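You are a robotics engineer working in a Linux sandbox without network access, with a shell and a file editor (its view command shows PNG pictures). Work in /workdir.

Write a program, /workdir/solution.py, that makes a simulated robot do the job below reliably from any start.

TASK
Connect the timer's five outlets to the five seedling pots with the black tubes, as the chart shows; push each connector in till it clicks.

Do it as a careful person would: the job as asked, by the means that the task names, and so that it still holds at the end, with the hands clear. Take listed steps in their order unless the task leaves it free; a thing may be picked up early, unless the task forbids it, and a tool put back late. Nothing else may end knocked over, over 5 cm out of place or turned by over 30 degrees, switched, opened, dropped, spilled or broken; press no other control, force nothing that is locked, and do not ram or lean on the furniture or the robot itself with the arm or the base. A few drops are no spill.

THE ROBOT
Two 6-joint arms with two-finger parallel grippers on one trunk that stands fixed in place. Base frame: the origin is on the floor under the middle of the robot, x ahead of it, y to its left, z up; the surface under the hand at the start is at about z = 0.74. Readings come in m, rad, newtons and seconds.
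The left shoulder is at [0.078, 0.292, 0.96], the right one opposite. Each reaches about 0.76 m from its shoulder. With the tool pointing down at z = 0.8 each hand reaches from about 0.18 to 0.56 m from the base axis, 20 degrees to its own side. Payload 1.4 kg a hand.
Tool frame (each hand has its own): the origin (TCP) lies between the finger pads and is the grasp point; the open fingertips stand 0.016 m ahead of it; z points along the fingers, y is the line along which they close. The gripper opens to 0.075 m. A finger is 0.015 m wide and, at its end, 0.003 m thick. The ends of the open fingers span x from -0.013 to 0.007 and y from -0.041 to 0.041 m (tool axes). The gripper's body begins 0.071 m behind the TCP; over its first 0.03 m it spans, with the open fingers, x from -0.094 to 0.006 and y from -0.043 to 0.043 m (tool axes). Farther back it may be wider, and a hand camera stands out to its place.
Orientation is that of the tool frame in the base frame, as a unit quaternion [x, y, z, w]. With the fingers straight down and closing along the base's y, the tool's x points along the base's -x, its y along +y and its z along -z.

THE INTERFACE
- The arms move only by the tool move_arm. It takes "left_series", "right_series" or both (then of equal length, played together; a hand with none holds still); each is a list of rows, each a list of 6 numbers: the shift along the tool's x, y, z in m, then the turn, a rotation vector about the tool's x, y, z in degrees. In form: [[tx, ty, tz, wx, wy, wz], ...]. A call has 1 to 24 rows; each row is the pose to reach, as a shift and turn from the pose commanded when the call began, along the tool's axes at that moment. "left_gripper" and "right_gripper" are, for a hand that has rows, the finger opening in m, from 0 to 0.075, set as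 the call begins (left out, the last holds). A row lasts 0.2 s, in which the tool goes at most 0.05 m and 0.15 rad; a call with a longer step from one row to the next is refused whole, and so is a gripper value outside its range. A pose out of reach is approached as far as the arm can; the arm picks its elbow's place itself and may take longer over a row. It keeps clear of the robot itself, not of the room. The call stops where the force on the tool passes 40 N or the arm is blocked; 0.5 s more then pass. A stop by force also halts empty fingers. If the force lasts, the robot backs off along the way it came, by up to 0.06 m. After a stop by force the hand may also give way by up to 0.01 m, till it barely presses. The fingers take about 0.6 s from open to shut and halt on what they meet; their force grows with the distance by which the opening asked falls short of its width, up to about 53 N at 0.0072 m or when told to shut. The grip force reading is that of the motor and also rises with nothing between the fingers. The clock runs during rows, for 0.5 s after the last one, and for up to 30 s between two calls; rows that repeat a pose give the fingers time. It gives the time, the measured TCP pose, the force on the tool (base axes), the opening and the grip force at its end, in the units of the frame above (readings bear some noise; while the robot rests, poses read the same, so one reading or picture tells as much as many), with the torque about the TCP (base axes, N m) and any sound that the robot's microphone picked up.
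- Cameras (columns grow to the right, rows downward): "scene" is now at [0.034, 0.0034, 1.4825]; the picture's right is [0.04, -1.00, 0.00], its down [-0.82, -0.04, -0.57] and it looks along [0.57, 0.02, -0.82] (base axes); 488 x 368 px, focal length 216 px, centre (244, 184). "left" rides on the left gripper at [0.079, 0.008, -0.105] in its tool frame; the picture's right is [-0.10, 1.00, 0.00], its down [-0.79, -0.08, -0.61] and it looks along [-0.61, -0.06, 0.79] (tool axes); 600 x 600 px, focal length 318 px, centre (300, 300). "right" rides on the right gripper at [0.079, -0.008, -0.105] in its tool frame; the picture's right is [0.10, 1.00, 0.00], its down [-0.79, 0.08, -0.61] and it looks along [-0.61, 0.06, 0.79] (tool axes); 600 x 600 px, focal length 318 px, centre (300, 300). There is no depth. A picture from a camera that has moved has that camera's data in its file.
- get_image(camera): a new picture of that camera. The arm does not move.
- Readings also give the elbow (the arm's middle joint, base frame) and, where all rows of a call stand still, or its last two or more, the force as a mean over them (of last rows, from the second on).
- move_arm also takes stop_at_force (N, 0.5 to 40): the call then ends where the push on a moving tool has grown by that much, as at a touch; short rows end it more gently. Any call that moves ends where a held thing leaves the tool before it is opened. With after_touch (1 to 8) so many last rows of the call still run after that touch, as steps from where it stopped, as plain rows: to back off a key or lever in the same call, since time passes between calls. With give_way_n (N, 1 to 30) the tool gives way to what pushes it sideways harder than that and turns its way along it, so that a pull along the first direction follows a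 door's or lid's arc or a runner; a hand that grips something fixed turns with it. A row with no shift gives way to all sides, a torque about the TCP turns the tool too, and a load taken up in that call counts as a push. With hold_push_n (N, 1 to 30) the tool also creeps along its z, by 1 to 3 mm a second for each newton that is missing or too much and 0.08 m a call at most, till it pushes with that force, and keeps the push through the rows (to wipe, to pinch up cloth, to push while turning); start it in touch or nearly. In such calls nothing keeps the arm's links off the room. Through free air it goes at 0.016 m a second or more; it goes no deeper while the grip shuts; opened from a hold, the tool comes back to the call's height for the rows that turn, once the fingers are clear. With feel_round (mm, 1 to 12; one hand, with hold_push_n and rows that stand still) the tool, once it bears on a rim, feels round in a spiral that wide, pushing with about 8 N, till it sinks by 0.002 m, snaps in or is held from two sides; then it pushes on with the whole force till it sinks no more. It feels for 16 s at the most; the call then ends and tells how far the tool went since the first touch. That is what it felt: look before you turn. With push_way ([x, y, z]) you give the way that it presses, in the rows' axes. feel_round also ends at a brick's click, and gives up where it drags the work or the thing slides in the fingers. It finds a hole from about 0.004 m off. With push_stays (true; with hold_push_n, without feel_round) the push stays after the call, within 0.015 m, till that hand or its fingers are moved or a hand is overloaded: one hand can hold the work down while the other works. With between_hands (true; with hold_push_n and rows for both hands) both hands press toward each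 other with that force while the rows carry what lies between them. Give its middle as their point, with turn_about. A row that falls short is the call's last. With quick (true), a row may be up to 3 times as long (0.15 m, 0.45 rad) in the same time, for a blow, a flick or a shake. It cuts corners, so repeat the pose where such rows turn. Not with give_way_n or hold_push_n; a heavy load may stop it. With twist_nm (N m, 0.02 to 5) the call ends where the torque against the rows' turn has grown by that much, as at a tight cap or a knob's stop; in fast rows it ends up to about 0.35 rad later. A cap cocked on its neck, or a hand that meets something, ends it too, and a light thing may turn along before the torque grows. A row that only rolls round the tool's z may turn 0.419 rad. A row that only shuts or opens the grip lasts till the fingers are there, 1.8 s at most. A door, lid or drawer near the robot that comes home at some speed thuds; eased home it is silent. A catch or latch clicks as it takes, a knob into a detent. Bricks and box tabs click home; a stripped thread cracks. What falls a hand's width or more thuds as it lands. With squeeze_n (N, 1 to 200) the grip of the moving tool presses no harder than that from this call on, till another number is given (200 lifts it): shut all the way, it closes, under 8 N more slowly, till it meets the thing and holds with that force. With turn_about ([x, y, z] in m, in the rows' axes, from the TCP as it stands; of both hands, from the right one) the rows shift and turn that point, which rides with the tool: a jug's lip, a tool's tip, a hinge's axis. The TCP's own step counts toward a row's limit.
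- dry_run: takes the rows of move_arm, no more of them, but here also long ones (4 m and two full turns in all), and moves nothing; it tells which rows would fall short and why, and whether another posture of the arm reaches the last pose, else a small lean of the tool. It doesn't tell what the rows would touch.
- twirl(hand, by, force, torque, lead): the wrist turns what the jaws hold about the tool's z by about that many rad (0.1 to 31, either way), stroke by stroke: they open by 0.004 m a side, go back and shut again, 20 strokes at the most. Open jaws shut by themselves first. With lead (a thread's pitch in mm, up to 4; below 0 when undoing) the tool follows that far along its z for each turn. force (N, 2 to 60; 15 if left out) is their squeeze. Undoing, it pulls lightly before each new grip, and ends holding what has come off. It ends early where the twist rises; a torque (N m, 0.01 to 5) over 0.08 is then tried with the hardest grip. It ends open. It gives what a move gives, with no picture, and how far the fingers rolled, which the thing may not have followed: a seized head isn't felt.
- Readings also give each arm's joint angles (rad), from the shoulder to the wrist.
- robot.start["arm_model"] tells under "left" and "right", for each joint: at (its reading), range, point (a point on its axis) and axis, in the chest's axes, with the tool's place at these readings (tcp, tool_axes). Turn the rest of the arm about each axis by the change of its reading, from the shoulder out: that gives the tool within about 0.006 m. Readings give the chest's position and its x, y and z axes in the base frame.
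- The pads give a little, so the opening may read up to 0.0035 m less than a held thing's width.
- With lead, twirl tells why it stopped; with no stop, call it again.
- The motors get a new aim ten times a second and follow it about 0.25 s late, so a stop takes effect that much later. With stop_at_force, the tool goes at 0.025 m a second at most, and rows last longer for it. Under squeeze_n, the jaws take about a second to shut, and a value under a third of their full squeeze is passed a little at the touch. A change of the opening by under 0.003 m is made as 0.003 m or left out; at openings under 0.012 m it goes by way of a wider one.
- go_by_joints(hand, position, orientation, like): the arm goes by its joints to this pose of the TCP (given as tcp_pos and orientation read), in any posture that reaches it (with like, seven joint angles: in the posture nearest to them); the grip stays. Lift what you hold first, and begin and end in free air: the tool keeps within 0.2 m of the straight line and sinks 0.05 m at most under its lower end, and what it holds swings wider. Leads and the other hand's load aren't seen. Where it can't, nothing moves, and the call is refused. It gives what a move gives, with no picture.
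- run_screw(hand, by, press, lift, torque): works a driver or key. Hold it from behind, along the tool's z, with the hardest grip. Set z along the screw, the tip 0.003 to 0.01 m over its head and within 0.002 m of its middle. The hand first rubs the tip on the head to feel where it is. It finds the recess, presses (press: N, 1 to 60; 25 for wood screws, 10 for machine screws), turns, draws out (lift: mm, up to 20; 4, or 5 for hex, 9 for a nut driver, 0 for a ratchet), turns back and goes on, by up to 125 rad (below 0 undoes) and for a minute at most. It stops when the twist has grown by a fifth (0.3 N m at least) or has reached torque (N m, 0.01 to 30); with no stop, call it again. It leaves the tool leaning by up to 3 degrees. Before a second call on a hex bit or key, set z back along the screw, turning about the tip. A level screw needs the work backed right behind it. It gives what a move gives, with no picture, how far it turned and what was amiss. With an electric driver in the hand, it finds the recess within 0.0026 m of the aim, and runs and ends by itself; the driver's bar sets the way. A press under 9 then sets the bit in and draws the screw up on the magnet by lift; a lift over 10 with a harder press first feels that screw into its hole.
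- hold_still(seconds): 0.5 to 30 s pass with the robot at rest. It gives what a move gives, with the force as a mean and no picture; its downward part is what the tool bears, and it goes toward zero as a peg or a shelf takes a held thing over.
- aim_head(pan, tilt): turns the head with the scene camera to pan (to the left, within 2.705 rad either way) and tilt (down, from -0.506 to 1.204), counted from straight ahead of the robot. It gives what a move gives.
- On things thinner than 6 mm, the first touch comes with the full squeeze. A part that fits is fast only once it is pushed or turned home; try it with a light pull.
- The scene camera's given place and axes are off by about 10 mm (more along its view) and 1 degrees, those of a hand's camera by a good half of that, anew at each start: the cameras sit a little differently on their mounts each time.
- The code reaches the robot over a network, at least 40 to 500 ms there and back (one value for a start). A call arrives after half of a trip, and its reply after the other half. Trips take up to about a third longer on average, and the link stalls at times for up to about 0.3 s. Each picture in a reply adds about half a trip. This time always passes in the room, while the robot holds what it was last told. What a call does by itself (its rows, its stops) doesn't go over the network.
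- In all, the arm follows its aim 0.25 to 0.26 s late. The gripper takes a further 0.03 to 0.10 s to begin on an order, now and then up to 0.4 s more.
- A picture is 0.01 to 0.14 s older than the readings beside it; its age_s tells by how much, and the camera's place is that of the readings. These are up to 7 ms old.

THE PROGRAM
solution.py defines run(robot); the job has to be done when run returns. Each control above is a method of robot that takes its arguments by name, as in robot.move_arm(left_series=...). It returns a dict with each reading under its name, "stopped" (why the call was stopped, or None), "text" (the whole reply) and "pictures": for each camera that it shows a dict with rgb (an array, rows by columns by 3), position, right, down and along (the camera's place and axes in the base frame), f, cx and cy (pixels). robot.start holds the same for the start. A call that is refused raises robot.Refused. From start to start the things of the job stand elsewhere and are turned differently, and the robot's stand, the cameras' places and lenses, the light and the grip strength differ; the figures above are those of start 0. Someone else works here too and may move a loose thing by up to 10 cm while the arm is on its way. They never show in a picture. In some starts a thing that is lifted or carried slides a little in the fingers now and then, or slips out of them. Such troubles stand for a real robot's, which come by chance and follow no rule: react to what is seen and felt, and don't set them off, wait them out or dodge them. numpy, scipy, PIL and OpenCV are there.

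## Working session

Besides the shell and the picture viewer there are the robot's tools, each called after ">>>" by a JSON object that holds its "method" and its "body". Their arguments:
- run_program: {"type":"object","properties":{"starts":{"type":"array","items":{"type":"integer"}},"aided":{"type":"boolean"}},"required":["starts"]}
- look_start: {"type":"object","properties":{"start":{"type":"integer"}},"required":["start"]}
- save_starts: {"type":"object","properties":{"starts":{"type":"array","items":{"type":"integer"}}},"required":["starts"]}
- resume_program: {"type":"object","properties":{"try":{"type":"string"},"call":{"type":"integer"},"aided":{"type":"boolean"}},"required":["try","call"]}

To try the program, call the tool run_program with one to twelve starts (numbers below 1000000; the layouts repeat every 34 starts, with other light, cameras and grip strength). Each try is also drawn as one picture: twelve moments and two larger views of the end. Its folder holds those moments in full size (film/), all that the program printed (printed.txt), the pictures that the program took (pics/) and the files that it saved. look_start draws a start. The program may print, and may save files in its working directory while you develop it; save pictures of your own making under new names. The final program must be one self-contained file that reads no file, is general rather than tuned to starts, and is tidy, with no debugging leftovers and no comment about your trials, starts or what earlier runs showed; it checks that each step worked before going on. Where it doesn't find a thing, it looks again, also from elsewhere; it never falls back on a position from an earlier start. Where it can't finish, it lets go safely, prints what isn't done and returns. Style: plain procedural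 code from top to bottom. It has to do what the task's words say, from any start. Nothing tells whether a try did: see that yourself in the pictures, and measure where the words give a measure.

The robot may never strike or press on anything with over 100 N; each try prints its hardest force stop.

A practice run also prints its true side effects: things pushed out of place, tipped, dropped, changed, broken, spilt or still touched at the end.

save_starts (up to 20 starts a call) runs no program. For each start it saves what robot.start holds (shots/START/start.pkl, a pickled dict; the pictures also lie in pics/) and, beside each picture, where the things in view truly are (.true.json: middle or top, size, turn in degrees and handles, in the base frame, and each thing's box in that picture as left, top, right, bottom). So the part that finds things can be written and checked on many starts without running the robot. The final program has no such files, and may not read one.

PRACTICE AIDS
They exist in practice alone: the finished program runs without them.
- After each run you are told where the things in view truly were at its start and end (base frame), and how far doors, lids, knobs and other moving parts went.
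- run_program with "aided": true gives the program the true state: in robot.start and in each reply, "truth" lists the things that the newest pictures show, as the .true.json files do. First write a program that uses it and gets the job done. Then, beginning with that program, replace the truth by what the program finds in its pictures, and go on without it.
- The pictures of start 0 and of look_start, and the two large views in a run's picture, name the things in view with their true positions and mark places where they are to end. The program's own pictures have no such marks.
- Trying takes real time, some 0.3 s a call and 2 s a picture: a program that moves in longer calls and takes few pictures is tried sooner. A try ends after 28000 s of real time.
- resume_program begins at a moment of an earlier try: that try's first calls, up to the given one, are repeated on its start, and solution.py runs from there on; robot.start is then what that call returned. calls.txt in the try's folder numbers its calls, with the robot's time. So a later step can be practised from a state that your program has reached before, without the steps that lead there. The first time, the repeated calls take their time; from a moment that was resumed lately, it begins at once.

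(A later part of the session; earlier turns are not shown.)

View /workdir/tmp/scenes12.png

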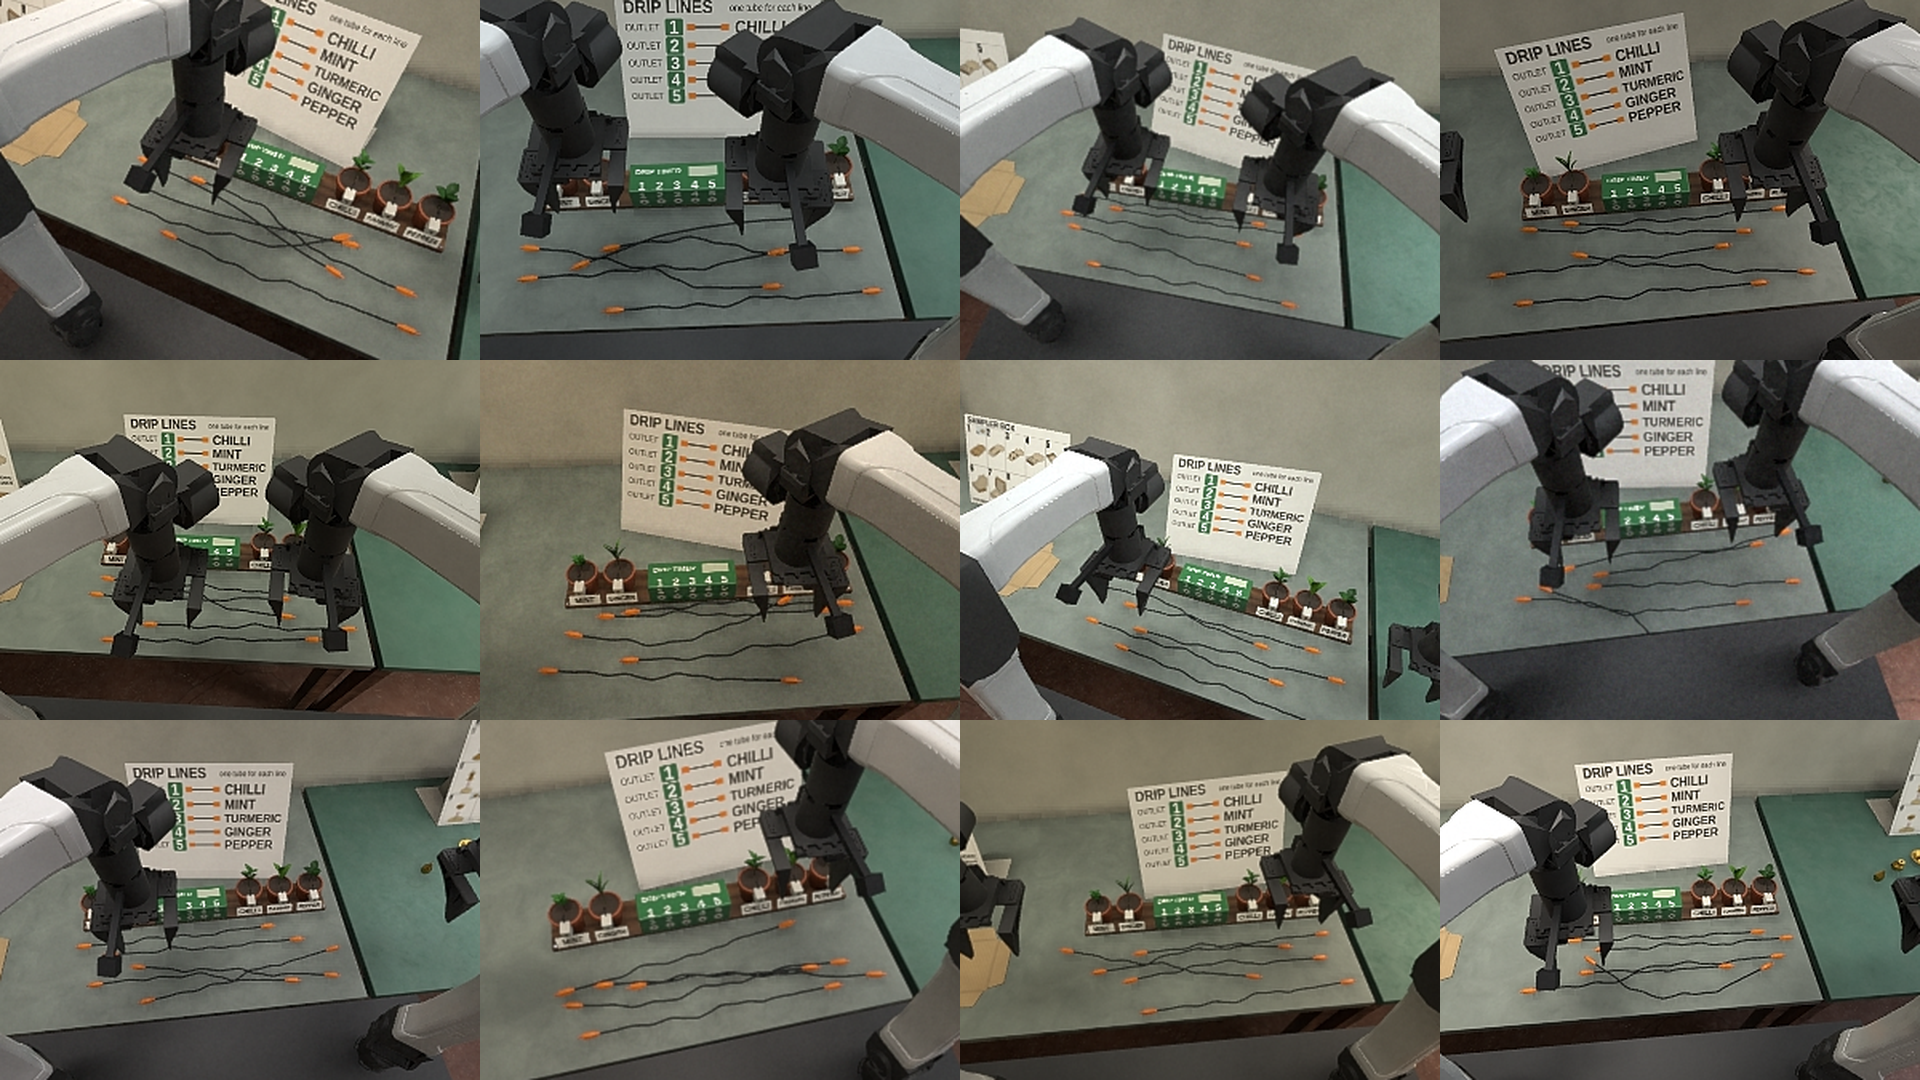

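View /workdir/tmp/scenes24.png

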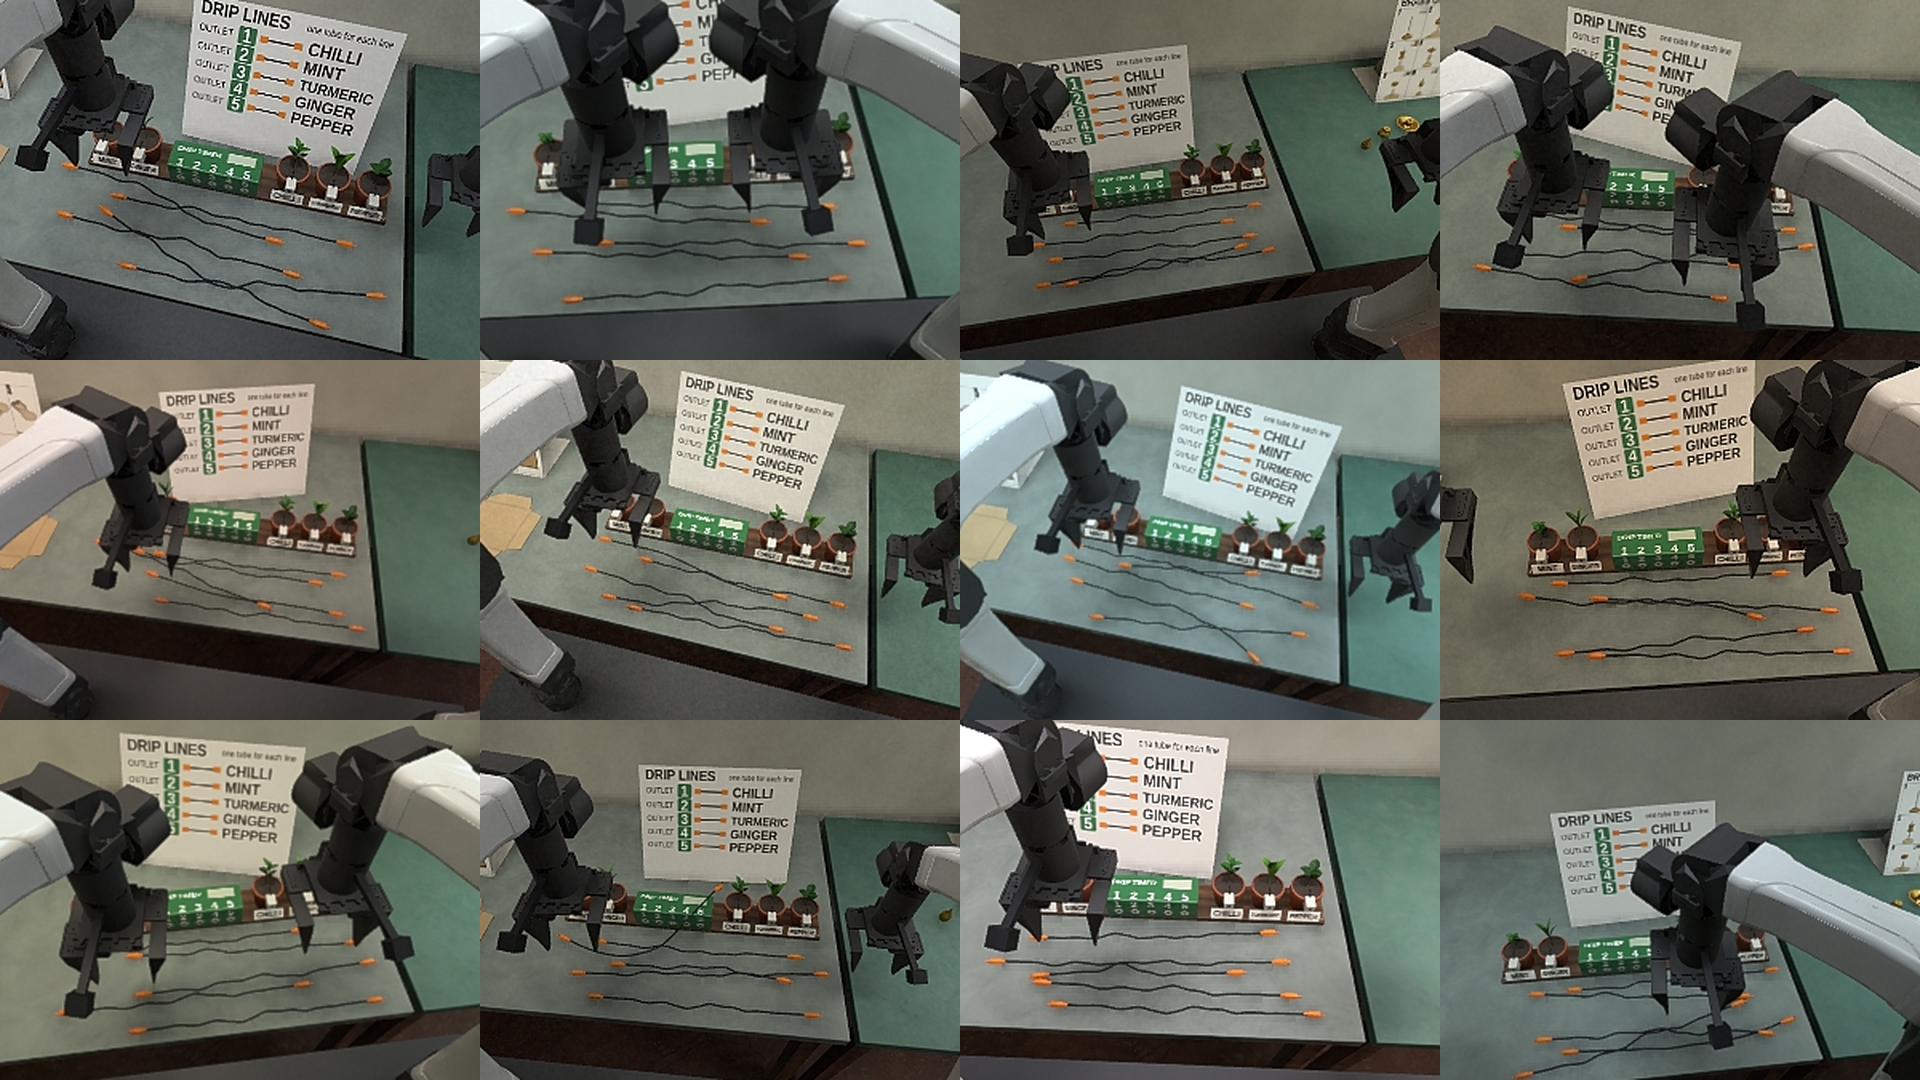

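```bash
cd /workdir; mkdir -p dev; cat > dev/base.py <<'EOF'
import numpy as np, cv2, pickle, time
from scipy.spatial.transform import Rotation as Rot

def tool_rot(yaw, tilt, roll=0.0):
    """Fingers down, leaning by tilt toward the heading yaw (degrees)."""
    return (Rot.from_euler('ZYX', [yaw, -tilt, 0], degrees=True) * Rot.from_euler('y', 180, degrees=True)).as_matrix()

class Arm:
    def __init__(s, robot, side):
        s.robot, s.side = robot, side
        s.p = np.array(robot.start[side + '_tcp_pos']); s.R = Rot.from_quat(robot.start[side + '_orientation']).as_matrix()
    def rows(s, p, R, step=0.04, ang=0.13):
        d = s.R.T @ (np.array(p) - s.p); w = Rot.from_matrix(s.R.T @ R).as_rotvec()
        n = max(1, int(np.ceil(max(np.linalg.norm(d) / step, np.linalg.norm(w) / ang))))
        return [list(d * k / n) + list(np.degrees(w) * k / n) for k in range(1, n + 1)]
    def go(s, p, R, grip=None, step=0.04, **kw):
        rows = s.rows(p, R, step)
        while True:
            part = rows[:24]
            a = {s.side + '_series': [[float(x) for x in r] for r in part]}
            if grip is not None: a[s.side + '_gripper'] = grip
            r = s.robot.move_arm(**a, **kw)
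            s.p = s.p + s.R @ np.array(part[-1][:3]); s.R = s.R @ Rot.from_rotvec(part[-1][3:], degrees=True).as_matrix()
            if len(rows) <= 24 or r['stopped']: break
            rows = s.rows(p, R, step)
        pm = np.array(r[s.side + '_tcp_pos']); Rm = Rot.from_quat(r[s.side + '_orientation']).as_matrix()
        print(s.side, 't', r['time_s'], 'cmd', s.p.round(4), 'err', ((pm - s.p) * 1000).round(1), Rot.from_matrix(Rm @ s.R.T).as_rotvec(degrees=True).round(1), 'F', r[s.side + '_wrist_force'], 'open', r[s.side+'_opening'], r['stopped'], list(r.get('pictures', {})))
        return r
EOF
cat > dev/kin.py <<'EOF'
import numpy as np, pickle
from scipy.spatial.transform import Rotation as Rot
from scipy.optimize import least_squares
M=pickle.load(open('/workdir/shots/0/start.pkl','rb'))['arm_model']
J=[0,1,3,4,5,6]
def fk(side,q):
    m=M[side]; R=np.eye(3); t=np.zeros(3); pts=[]
    for j,qq in zip(J,q):
        a=np.array(m['axis'][j]); a/=np.linalg.norm(a); p=np.array(m['point'][j]); pts.append(R@p+t+[0,0,.96])
        Rj=Rot.from_rotvec(a*(qq-m['at'][j])).as_matrix()
        t=t+R@(p-Rj@p); R=R@Rj
    return R@np.array(m['tcp'])+t+[0,0,.96], R@np.array(m['tool_axes']).T, np.array(pts)
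def ik(side,p,R):
    m=M[side]; lo,hi=np.array(m['range'])[J].T
    def f(q):
        a,B,_=fk(side,q); return np.r_[a-p,0.2*Rot.from_matrix(B.T@R).as_rotvec()]
    r=least_squares(f,[0.3,0.5,1.5,0.8,1.57,0.],bounds=(lo,hi))
    return r.x,np.linalg.norm(r.fun)
def tool_rot(yaw, tilt):
    return (Rot.from_euler('ZYX', [yaw, -tilt, 0], degrees=True) * Rot.from_euler('y', 180, degrees=True)).as_matrix()
EOF
cd dev; python3 -c "
from kin import *
np.set_printoptions(precision=2,suppress=True,linewidth=200)
print(tool_rot(0,30))
print(fk('left',[0,0,np.pi/2,0,np.pi/2,0]))
for tilt in (0,20,30,40,50):
  print('tilt',tilt)
  for y in (0.3,0.2,0.1,0,-0.1,-0.2):
    best=0
    for x in np.arange(0.3,0.8,0.02):
        q,e=ik('left',np.array([x,y,0.77]),tool_rot(0,tilt))
        if e<1e-3: best=x;bq=q
    print('  y',y,'xmax',round(best,2),bq)
"
python3 - <<'EOF'
import pickle,numpy as np
d=pickle.load(open('/workdir/shots/0/start.pkl','rb'))['pictures']['scene']
def bp(u,v,z):
    r=d['along']+d['right']*(u-d['cx'])/d['f']+d['down']*(v-d['cy'])/d['f']
    return d['position']+r*(z-d['position'][2])/r[2]
for n,u,v in (('timer bl',84+298/2.5,30+391/2.5),('timer br',84+425/2.5,30+396/2.5),('board r',84+600/2.5,30+402/2.5)):
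    print(n,bp(u,v,0.745))
EOF
```

```text
[[-0.87  0.    0.5 ]
 [ 0.    1.    0.  ]
 [-0.5   0.   -0.87]]
(array([0.57, 0.3 , 1.24]), array([[ 0., -0.,  1.],
       [ 0.,  1.,  0.],
       [-1.,  0.,  0.]]), array([[0.06, 0.3 , 0.92],
       [0.08, 0.3 , 0.96],
       [0.08, 0.3 , 1.22],
       [0.33, 0.3 , 1.28],
       [0.4 , 0.3 , 1.32],
       [0.43, 0.3 , 1.28]]))
tilt 0
  y 0.3 xmax 0.54 [-0.    1.28  0.63  1.23  1.57  0.  ]
  y 0.2 xmax 0.54 [0.19 1.44 0.3  1.4  1.57 0.19]
  y 0.1 xmax 0.5 [0.39 1.28 0.63 1.23 1.57 0.39]
  y 0 xmax 0.44 [0.62 1.24 0.71 1.19 1.57 0.62]
  y -0.1 xmax 0.36 [0.86 1.32 0.55 1.27 1.57 0.86]
  y -0.2 xmax 0 [0.86 1.32 0.55 1.27 1.57 0.86]
tilt 20
  y 0.3 xmax 0.62 [-0.    1.24  0.71  0.84  1.57  0.  ]
  y 0.2 xmax 0.62 [0.18 1.33 0.52 0.94 1.63 0.17]
  y 0.1 xmax 0.58 [0.38 1.24 0.72 0.86 1.7  0.36]
  y 0 xmax 0.54 [0.57 1.38 0.43 1.04 1.76 0.55]
  y -0.1 xmax 0.44 [0.83 1.27 0.63 1.   1.83 0.8 ]
  y -0.2 xmax 0 [0.83 1.27 0.63 1.   1.83 0.8 ]
tilt 30
  y 0.3 xmax 0.66 [-0.    1.24  0.75  0.63  1.57  0.  ]
  y 0.2 xmax 0.66 [0.18 1.33 0.58 0.72 1.66 0.15]
  y 0.1 xmax 0.64 [0.36 1.49 0.24 0.91 1.75 0.31]
  y 0 xmax 0.58 [0.56 1.35 0.52 0.82 1.84 0.5 ]
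  y -0.1 xmax 0.5 [0.79 1.48 0.24 1.03 1.93 0.72]
  y -0.2 xmax 0.34 [1.13 1.48 0.24 1.18 2.04 1.07]
tilt 40
  y 0.3 xmax 0.7 [-0.    1.28  0.75  0.42  1.57  0.  ]
  y 0.2 xmax 0.7 [0.17 1.36 0.58 0.51 1.68 0.13]
  y 0.1 xmax 0.68 [0.35 1.52 0.24 0.71 1.79 0.27]
  y 0 xmax 0.62 [0.55 1.36 0.56 0.6  1.91 0.44]
  y -0.1 xmax 0.54 [0.78 1.41 0.45 0.74 2.04 0.65]
  y -0.2 xmax 0.38 [1.11 1.39 0.46 0.93 2.19 1.  ]
tilt 50
  y 0.3 xmax 0.74 [-0.    1.36  0.67  0.23  1.57  0.  ]
  y 0.2 xmax 0.74 [0.17 1.47 0.46 0.35 1.7  0.11]
  y 0.1 xmax 0.7 [0.35 1.34 0.72 0.25 1.84 0.23]
  y 0 xmax 0.66 [0.54 1.43 0.53 0.39 1.98 0.37]
  y -0.1 xmax 0.58 [0.76 1.44 0.49 0.51 2.13 0.55]
  y -0.2 xmax 0.44 [1.06 1.54 0.24 0.83 2.3  0.85]
timer bl [0.52048137 0.19216152 0.745     ]
timer br [ 0.51964712 -0.01649794  0.745     ]
board r [ 0.52023836 -0.30005918  0.745     ]
```

```bash
cd /workdir; cat dev/base.py > solution.py; cat >> solution.py <<'EOF'

def run(robot):
    L, R = Arm(robot, 'left'), Arm(robot, 'right')
    out = {}
    def snap(name, cam, r):
        g = robot.get_image(camera=cam)
        out[name] = (g['pictures'][cam], {k: v for k, v in r.items() if k != 'pictures'})
        print(name, list(g.keys()))
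    r = L.go([0.25, 0.45, 1.0], tool_rot(0, 0))
    print(r['text'])
    r = R.go([0.25, -0.45, 1.0], tool_rot(0, 0))
    snap('scene', 'scene', r)
    r = L.go([0.40, 0.10, 0.85], tool_rot(0, 30)); snap('timer_far', 'left', r)
    r = L.go([0.47, 0.10, 0.80], tool_rot(0, 30)); snap('timer_near', 'left', r)
    r = L.go([0.47, 0.30, 0.84], tool_rot(0, 30)); snap('potL', 'left', r)
    r = L.go([0.40, 0.30, 0.84], tool_rot(0, 30), grip=0.012); snap('potLshut', 'left', r)
    r = L.go([0.294, 0.263, 0.80], tool_rot(90, 25), grip=0.04); snap('conn', 'left', r); snap('scene2', 'scene', r)
    r = R.go([0.40, -0.18, 0.86], tool_rot(0, 30)); snap('potR_far', 'right', r)
    r = R.go([0.48, -0.18, 0.82], tool_rot(0, 30)); snap('potR', 'right', r)
    r = R.go([0.32, 0.0, 0.82], tool_rot(80, 35)); snap('side', 'right', r)
    pickle.dump(out, open('out.pkl', 'wb'))
EOF
```

```text
(no output)
```

>>> {"method": "run_program", "body": {"starts": [0], "aided": true}}

```text
start 0: the program ran to its end; ended at 27 s after 20 calls; force stops 0; side effects: none; picture: runs/004_start0/film.png
truly, at the start (base frame, m): drip tube middle [0.294, 0.009, 0.743]; tube connector middle [0.294, 0.263, 0.746], turned 0.0 degrees; tube connector middle [0.295, -0.245, 0.746], turned -180.0 degrees; drip tube middle [0.336, 0.051, 0.743]; tube connector middle [0.34, 0.305, 0.746], turned -1.0 degrees; tube connector middle [0.332, -0.203, 0.746], turned 179.0 degrees; drip tube middle [0.381, 0.158, 0.744]; tube connector middle [0.384, 0.411, 0.746], turned 2.0 degrees; tube connector middle [0.379, -0.095, 0.746], turned -177.0 degrees; drip tube middle [0.391, 0.062, 0.743]; tube connector middle [0.355, 0.313, 0.746], turned 10.0 degrees; tube connector middle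 [0.408, -0.191, 0.746], turned -177.0 degrees; drip tube middle [0.462, 0.083, 0.743]; tube connector middle [0.445, 0.336, 0.746], turned 4.0 degrees; tube connector middle [0.48, -0.171, 0.746], turned -176.0 degrees
truly, at the end (base frame, m): drip tube middle [0.294, 0.009, 0.743]; tube connector middle [0.294, 0.263, 0.746], turned 0.0 degrees; tube connector middle [0.295, -0.245, 0.746], turned -180.0 degrees; drip tube middle [0.336, 0.051, 0.743]; tube connector middle [0.34, 0.305, 0.746], turned -1.0 degrees; tube connector middle [0.332, -0.203, 0.746], turned 179.0 degrees; drip tube middle [0.381, 0.158, 0.744]; tube connector middle [0.384, 0.411, 0.746], turned 2.0 degrees; tube connector middle [0.379, -0.095, 0.746], turned -177.0 degrees; drip tube middle [0.391, 0.062, 0.743]; tube connector middle [0.355, 0.313, 0.746], turned 10.0 degrees; drip tube middle [0.462, 0.083, 0.743]; tube connector middle [0.445, 0.336, 0.746], turned 4.0 degrees; brown sampler box lid flap middle [0.445, 0.613, 0.741], turned to 0.0 degrees (shut 90.0, open 0.0); chart middle [0.728, 0.158, 0.873], turned -96.0 degrees
truly, parts that move: brown sampler box lid flap turns from 90 (shut) to 0 (open) degrees: 0 at the start, 0 to 0 on the way, 0 at the end; brown sampler box lid turns from 90 (shut) to 0 (open) degrees: 0 at the start, 0 to 0 on the way, 0 at the end
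eft t 2.1 cmd [0.25 0.45 1.  ] err [-5.4 -5.2 -0.3] [0.3 1.1 0.2] F [-2.7, -2.7, -1.8] open 0.075 None []
time_s: 2.1
left_tcp_pos: [0.2446, 0.4448, 0.9997]
left_orientation: [-0.002, 1.0, 0.003, -0.01]
left_wrist_force: [-2.7, -2.7, -1.8]
left_moment: [0.03, 0.02, 0.06]
left_opening: 0.075
left_finger_force: 0.1
left_joint angles: [-0.555, 0.007, 0.0, 1.744, 1.403, 1.585, -0.552]
left_elbow: [0.0792, 0.3119, 1.2239]
right_tcp_pos: [0.3987, -0.3004, 0.8848]
right_orientation: [-0.007, 1.0, -0.006, 0.004]
right_wrist_force: [0.4, -0.8, 0.8]
right_moment: [-0.01, -0.01, 0.01]
right_opening: 0.075
right_finger_force: 0.1
right_joint angles: [0.005, 0.464, 0.0, 1.63, 1.038, 1.583, -0.009]
right_elbow: [0.1979, -0.2991, 1.1961]
left joints allow a turn about the tool's z of: [1.571, -2.793]
chest position: [-0.0001, -0.0001, 0.96]
chest axes: [[1.0, 0.0, 0.0], [0.0, 1.0, 0.0], [0.0, 0.0, 1.0]]
head pan, tilt: [0.044, 0.969]
right t 4.4 cmd [ 0.25 -0.45  1.  ] err [-1.3 -2.4 -4.4] [-0.2  1.  -0.5] F [-0.9, 0.7, -2.0] open 0.075 None []
scene ['stopped', 'text', 'taken', 'truth', 'pictures']
left t 7.8 cmd [0.4  0.1  0.85] err [-3.7  2.4 -0.6] [-0.   0.7 -0.4] F [-3.9, 2.0, 0.5] open 0.075 None []
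timer_far ['stopped', 'text', 'taken', 'truth', 'pictures']
left t 9.6 cmd [0.47 0.1  0.8 ] err [-5.1  3.3  0.5] [0.4 0.1 0.3] F [-4.0, 1.7, 0.6] open 0.075 None []
timer_near ['stopped', 'text', 'taken', 'truth', 'pictures']
left t 11.9 cmd [0.47 0.3  0.84] err [-0.3  2.5 -5.3] [0.2 0.2 0.4] F [3.3, -0.1, -0.4] open 0.075 None []
potL ['stopped', 'text', 'taken', 'truth', 'pictures']
left t 14.1 cmd [0.4  0.3  0.84] err [-1.1  2.4 -3.3] [0.2 1.3 0.4] F [1.1, -0.3, -0.5] open 0.0123 None []
potLshut ['stopped', 'text', 'taken', 'truth', 'pictures']
left t 17.9 cmd [0.294 0.263 0.8  ] err [-0.1  2.1  1.1] [ 0.4 -0.3 -0.4] F [1.0, 1.0, -1.2] open 0.0403 None []
conn ['stopped', 'text', 'taken', 'truth', 'pictures']
scene2 ['stopped', 'text', 'taken', 'truth', 'pictures']
right t 21.2 cmd [ 0.4  -0.18  0.86] err [ 2.7 -0.1  1.8] [ 0.3 -0.2  0.6] F [-1.6, -1.3, 1.2] open 0.075 None []
potR_far ['stopped', 'text', 'taken', 'truth', 'pictures']
right t 23.0 cmd [ 0.48 -0.18  0.82] err [-3.9 -3.3  0.4] [-0.4  0.1 -0.3] F [-3.5, -0.7, 0.3] open 0.075 None []
potR ['stopped', 'text', 'taken', 'truth', 'pictures']
right t 26.4 cmd [ 0.32 -0.    0.82] err [ 1.3 -3.2  0.1] [-0.1 -0.4 -0.9] F [0.1, -1.7, 0.6] open 0.075 None []
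side ['stopped', 'text', 'taken', 'truth', 'pictures']
```

```bash
cd /workdir; ls -R runs/004_start0; cat runs/004_start0/calls.txt | cut -c1-200| head -8; python3 -c "
from PIL import Image
import glob
f=sorted(glob.glob('runs/004_start0/pics/*.png')); print(f)
f=[x for x in f if 'scene' not in x and '000_' not in x]
W=Image.new('RGB',(1800,1200))
for i,x in enumerate([f[1],f[2],f[3],f[4],f[6],f[7]]): W.paste(Image.open(x),((i%3)*600,(i//3)*600))
W.save('tmp/a.png')
"
```

```text
runs/004_start0:
calls.txt
film
film.png
out.pkl
pics
printed.txt
solution.py

runs/004_start0/film:
00_0s.png
01_5s.png
02_5s.png
03_10s.png
04_10s.png
05_18s.png
06_18s.png
07_19s.png
08_19s.png
09_26s.png
10_26s.png
11_27s.png

runs/004_start0/pics:
000_left.json
000_left.png
000_right.json
000_right.png
000_scene.json
000_scene.png
003_scene.json
003_scene.png
005_left.json
005_left.png
007_left.json
007_left.png
010_left.json
010_left.png
012_left.json
012_left.png
015_left.json
015_left.png
016_scene.json
016_scene.png
018_right.json
018_right.png
020_right.json
020_right.png
023_right.json
023_right.png
1 2.1 s move_arm
2 4.4 s move_arm
3 4.6 s get_image
4 7.8 s move_arm
5 8.0 s get_image
6 9.6 s move_arm
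7 9.8 s get_image
8 11.9 s move_arm
['runs/004_start0/pics/000_left.png', 'runs/004_start0/pics/000_right.png', 'runs/004_start0/pics/000_scene.png', 'runs/004_start0/pics/003_scene.png', 'runs/004_start0/pics/005_left.png', 'runs/004_start0/pics/007_left.png', 'runs/004_start0/pics/010_left.png', 'runs/004_start0/pics/012_left.png', 'runs/004_start0/pics/015_left.png', 'runs/004_start0/pics/016_scene.png', 'runs/004_start0/pics/018_right.png', 'runs/004_start0/pics/020_right.png', 'runs/004_start0/pics/023_right.png']
```

View /workdir/tmp/a.png

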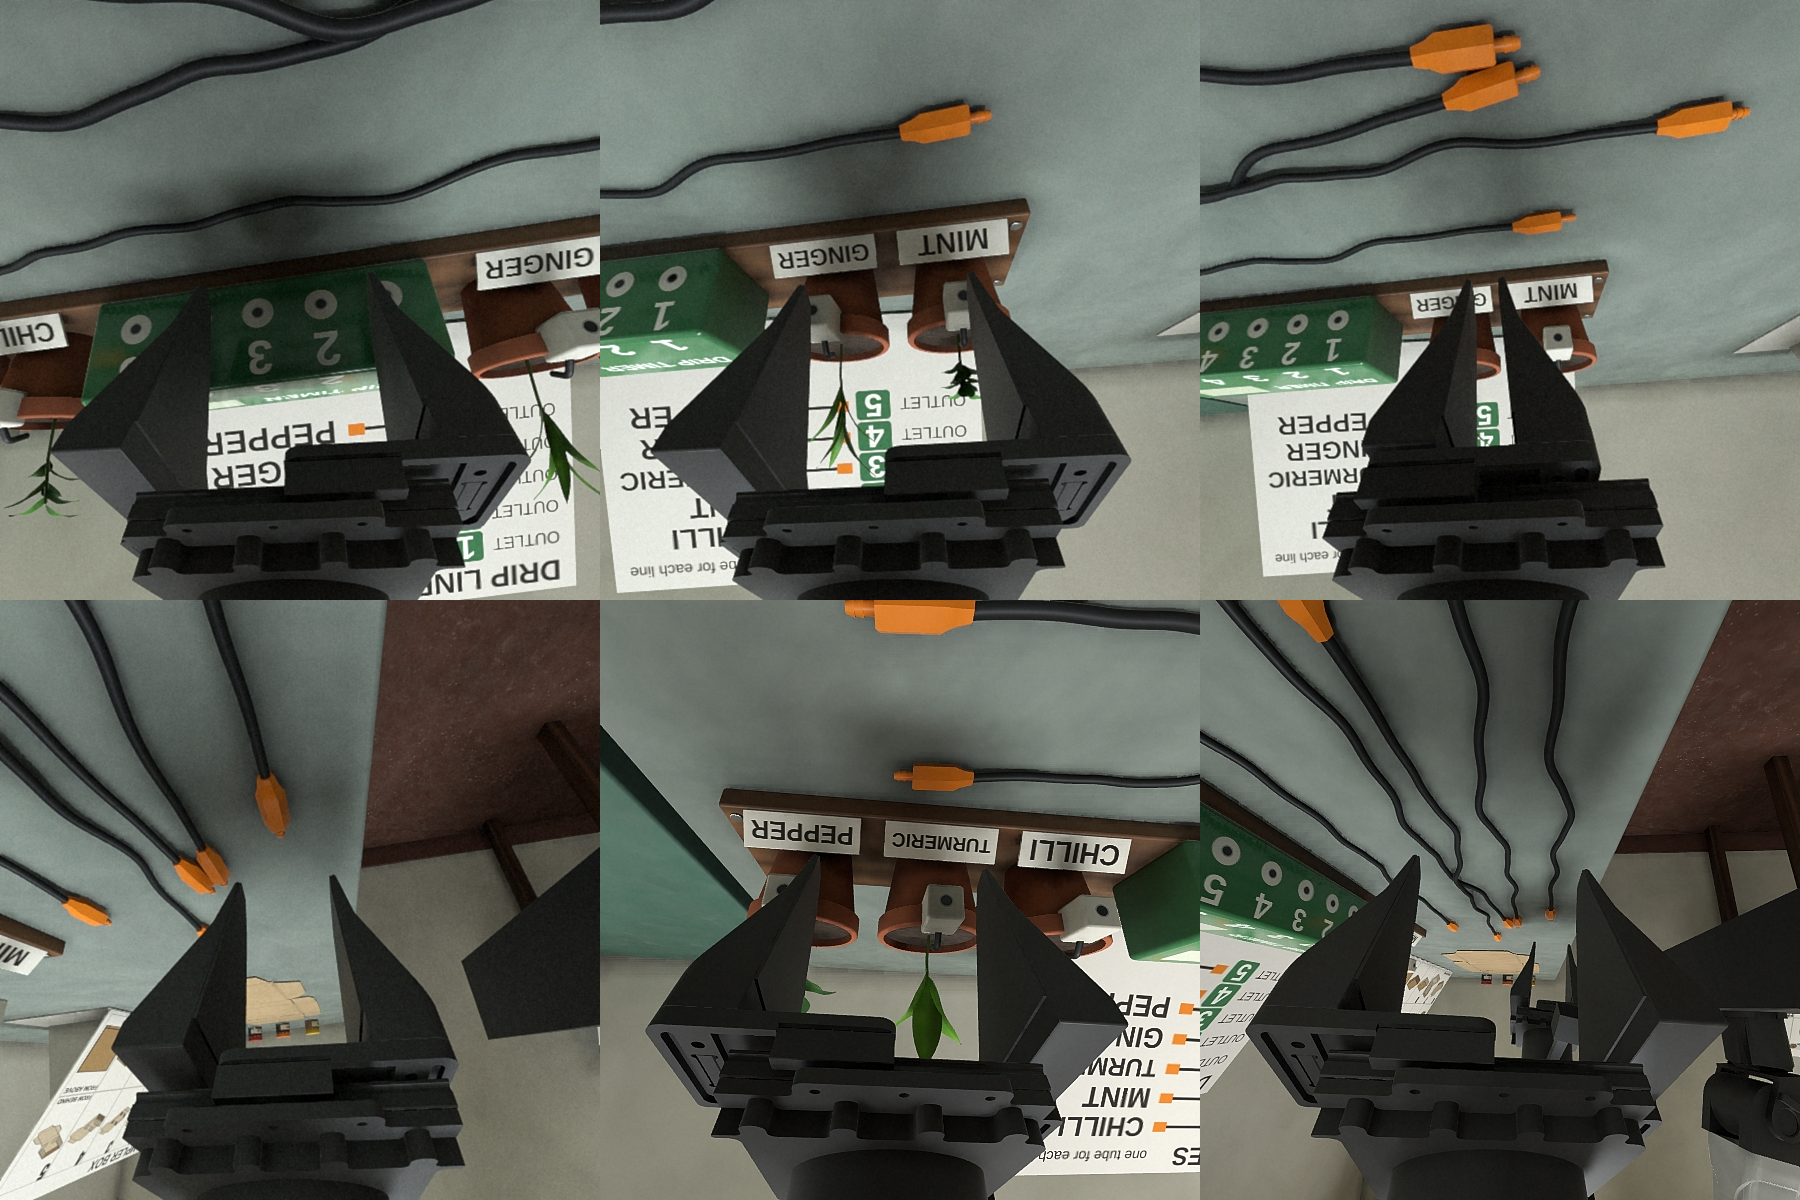

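View /workdir/runs/004_start0/film.png

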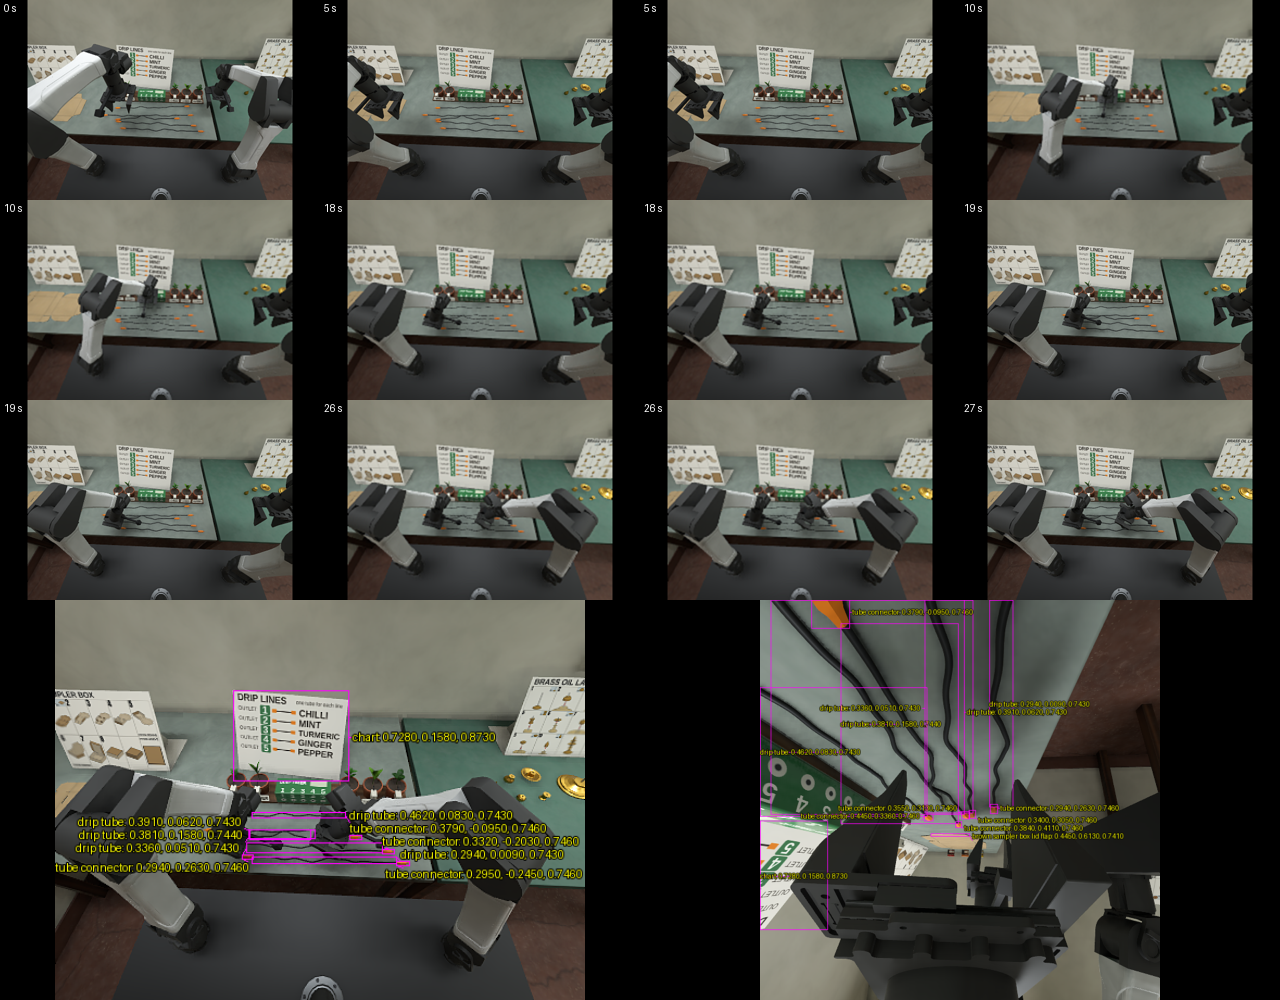

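```bash
cd /workdir; python3 -c "
from PIL import Image
P='runs/004_start0/pics/'
W=Image.new('RGB',(1600,1200))
W.paste(Image.open(P+'012_left.png').crop((190,0,390,150)).resize((800,600),Image.BICUBIC),(0,0))
W.paste(Image.open(P+'020_right.png').crop((260,240,460,390)).resize((800,600),Image.BICUBIC),(800,0))
W.paste(Image.open(P+'007_left.png').crop((200,260,400,410)).resize((800,600),Image.BICUBIC),(0,600))
W.paste(Image.open(P+'003_scene.png').crop((130,70,350,255)).resize((800,600),Image.BICUBIC),(800,600))
W.save('tmp/a.png')
import pickle
o=pickle.load(open('runs/004_start0/out.pkl','rb'))
print(o['conn'][1].keys()); print({k:v for k,v in o['conn'][0].items() if k!='rgb'})
"
```

```text
dict_keys(['stopped', 'text', 'time_s', 'left_tcp_pos', 'left_orientation', 'left_wrist_force', 'left_moment', 'left_opening', 'left_finger_force', 'left_joint angles', 'left_elbow', 'right_tcp_pos', 'right_orientation', 'right_wrist_force', 'right_moment', 'right_opening', 'right_finger_force', 'right_joint angles', 'right_elbow', "left joints allow a turn about the tool's z of", 'chest position', 'chest axes', 'head pan, tilt', 'truth'])
{'position': array([0.2855, 0.1495, 0.8622]), 'right': array([-0.9952,  0.0917,  0.0337]), 'down': array([0.0715, 0.4497, 0.8903]), 'along': array([ 0.0665,  0.8884, -0.4542]), 'f': 317.9, 'cx': 300.0, 'cy': 300.0, 'age_s': 0.106}
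```

View /workdir/tmp/a.png

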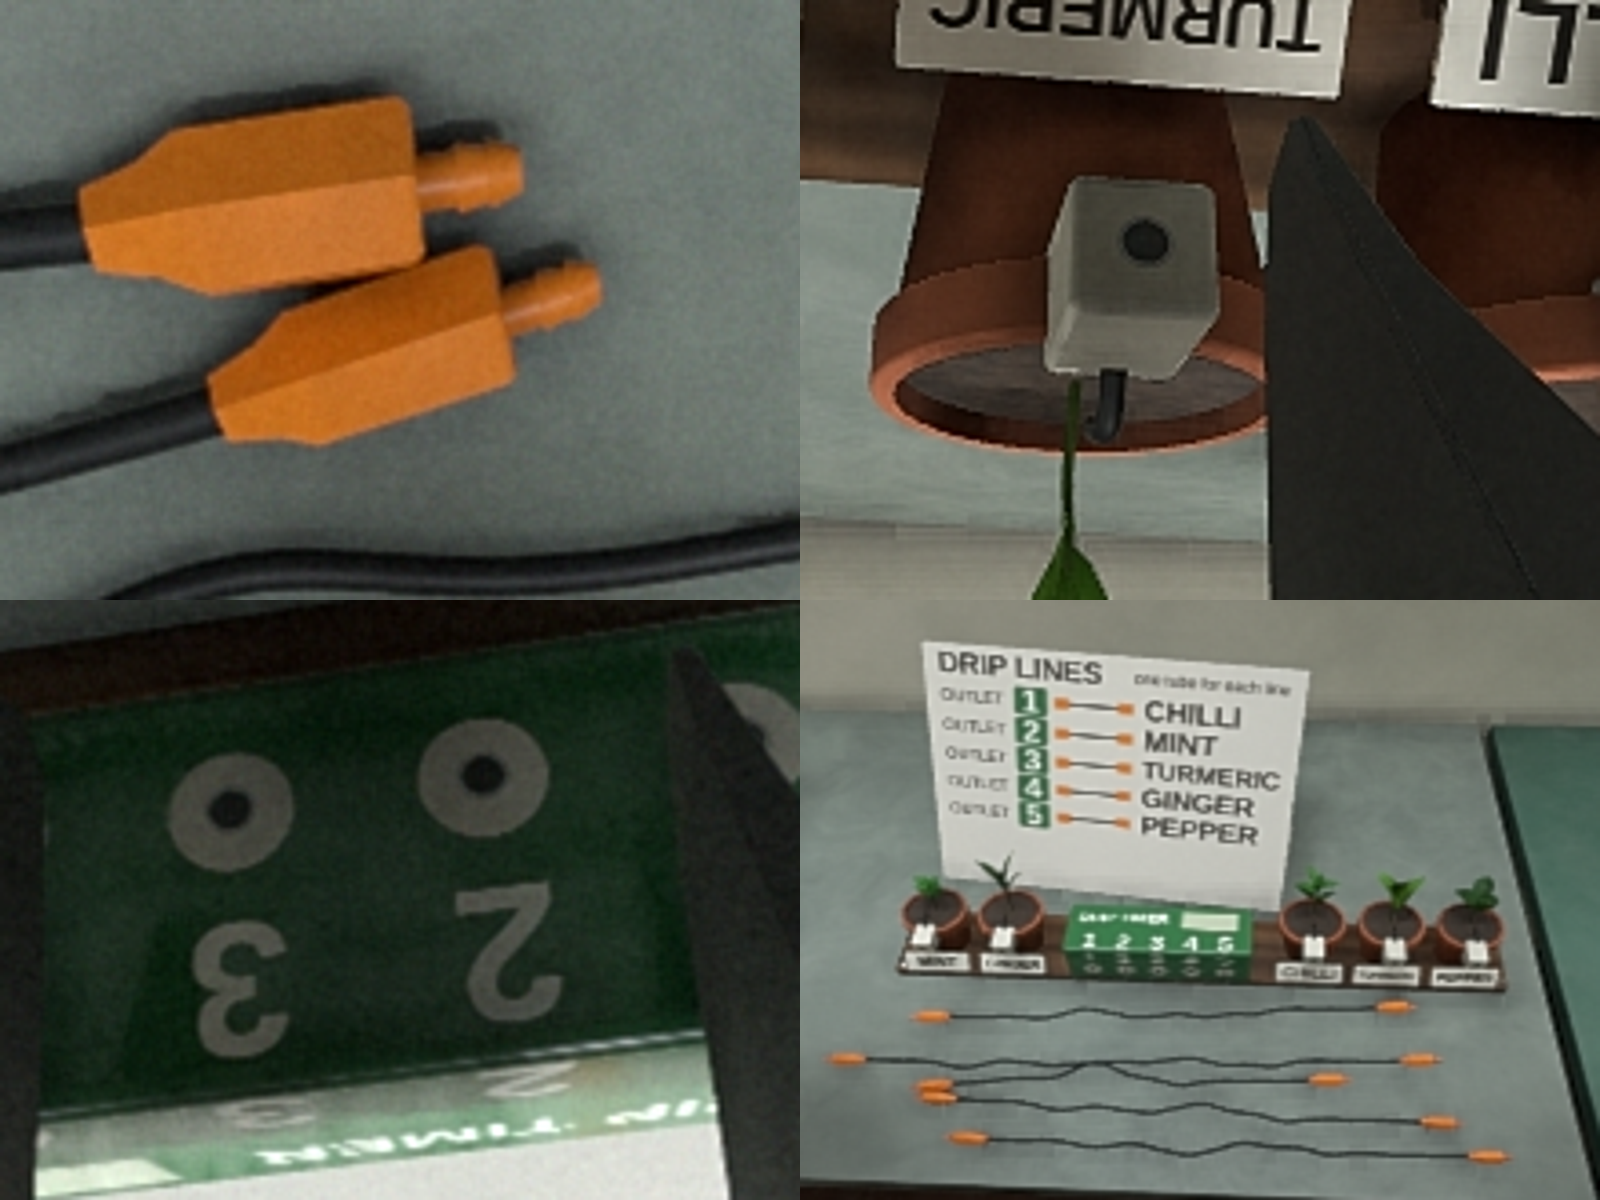

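```bash
cd /workdir; cat dev/base.py > solution.py; cat >> solution.py <<'EOF'

def run(robot):
    L, R = Arm(robot, 'left'), Arm(robot, 'right')
    out = []
    def snap(cam, r):
        g = robot.get_image(camera=cam)
        out.append((cam, g['pictures'][cam], {k: v for k, v in r.items() if k != 'pictures'}, g.get('truth')))
    r = L.go([0.25, 0.45, 1.0], tool_rot(0, 0))
    r = R.go([0.25, -0.45, 1.0], tool_rot(0, 0))
    snap('scene', r)
    for A, sg, ys in ((L, 1, (0.36, 0.27, 0.18, 0.09, 0.0)), (R, -1, (-0.26, -0.17, -0.08, 0.01, 0.10))):
        for (x, z, tilt, yaw), yy in zip(((0.42, 0.92, 10, 0), (0.42, 0.85, 30, 0), (0.47, 0.83, 35, 0), (0.45, 0.87, 25, 25)), (ys, ys[::-1], ys, ys[::-1])):
            for y in yy:
                r = A.go([x, y, z], tool_rot(-sg * yaw, tilt), grip=0.075 if tilt != 30 else 0.014); snap(A.side, r)
        for x, y, z, yaw, tilt in ((0.40, 0.0, 0.90, 45, 20), (0.35, 0.0, 0.86, 80, 30), (0.42, 0.05, 0.86, 80, 30)):
            r = A.go([x, sg * (y + 0.15), z], tool_rot(sg * yaw, tilt)); snap(A.side, r)
        A.go([0.25, sg * 0.45, 1.0], tool_rot(0, 0))
    pickle.dump(out, open('out.pkl', 'wb'))
EOF
```

```text
(no output)
```

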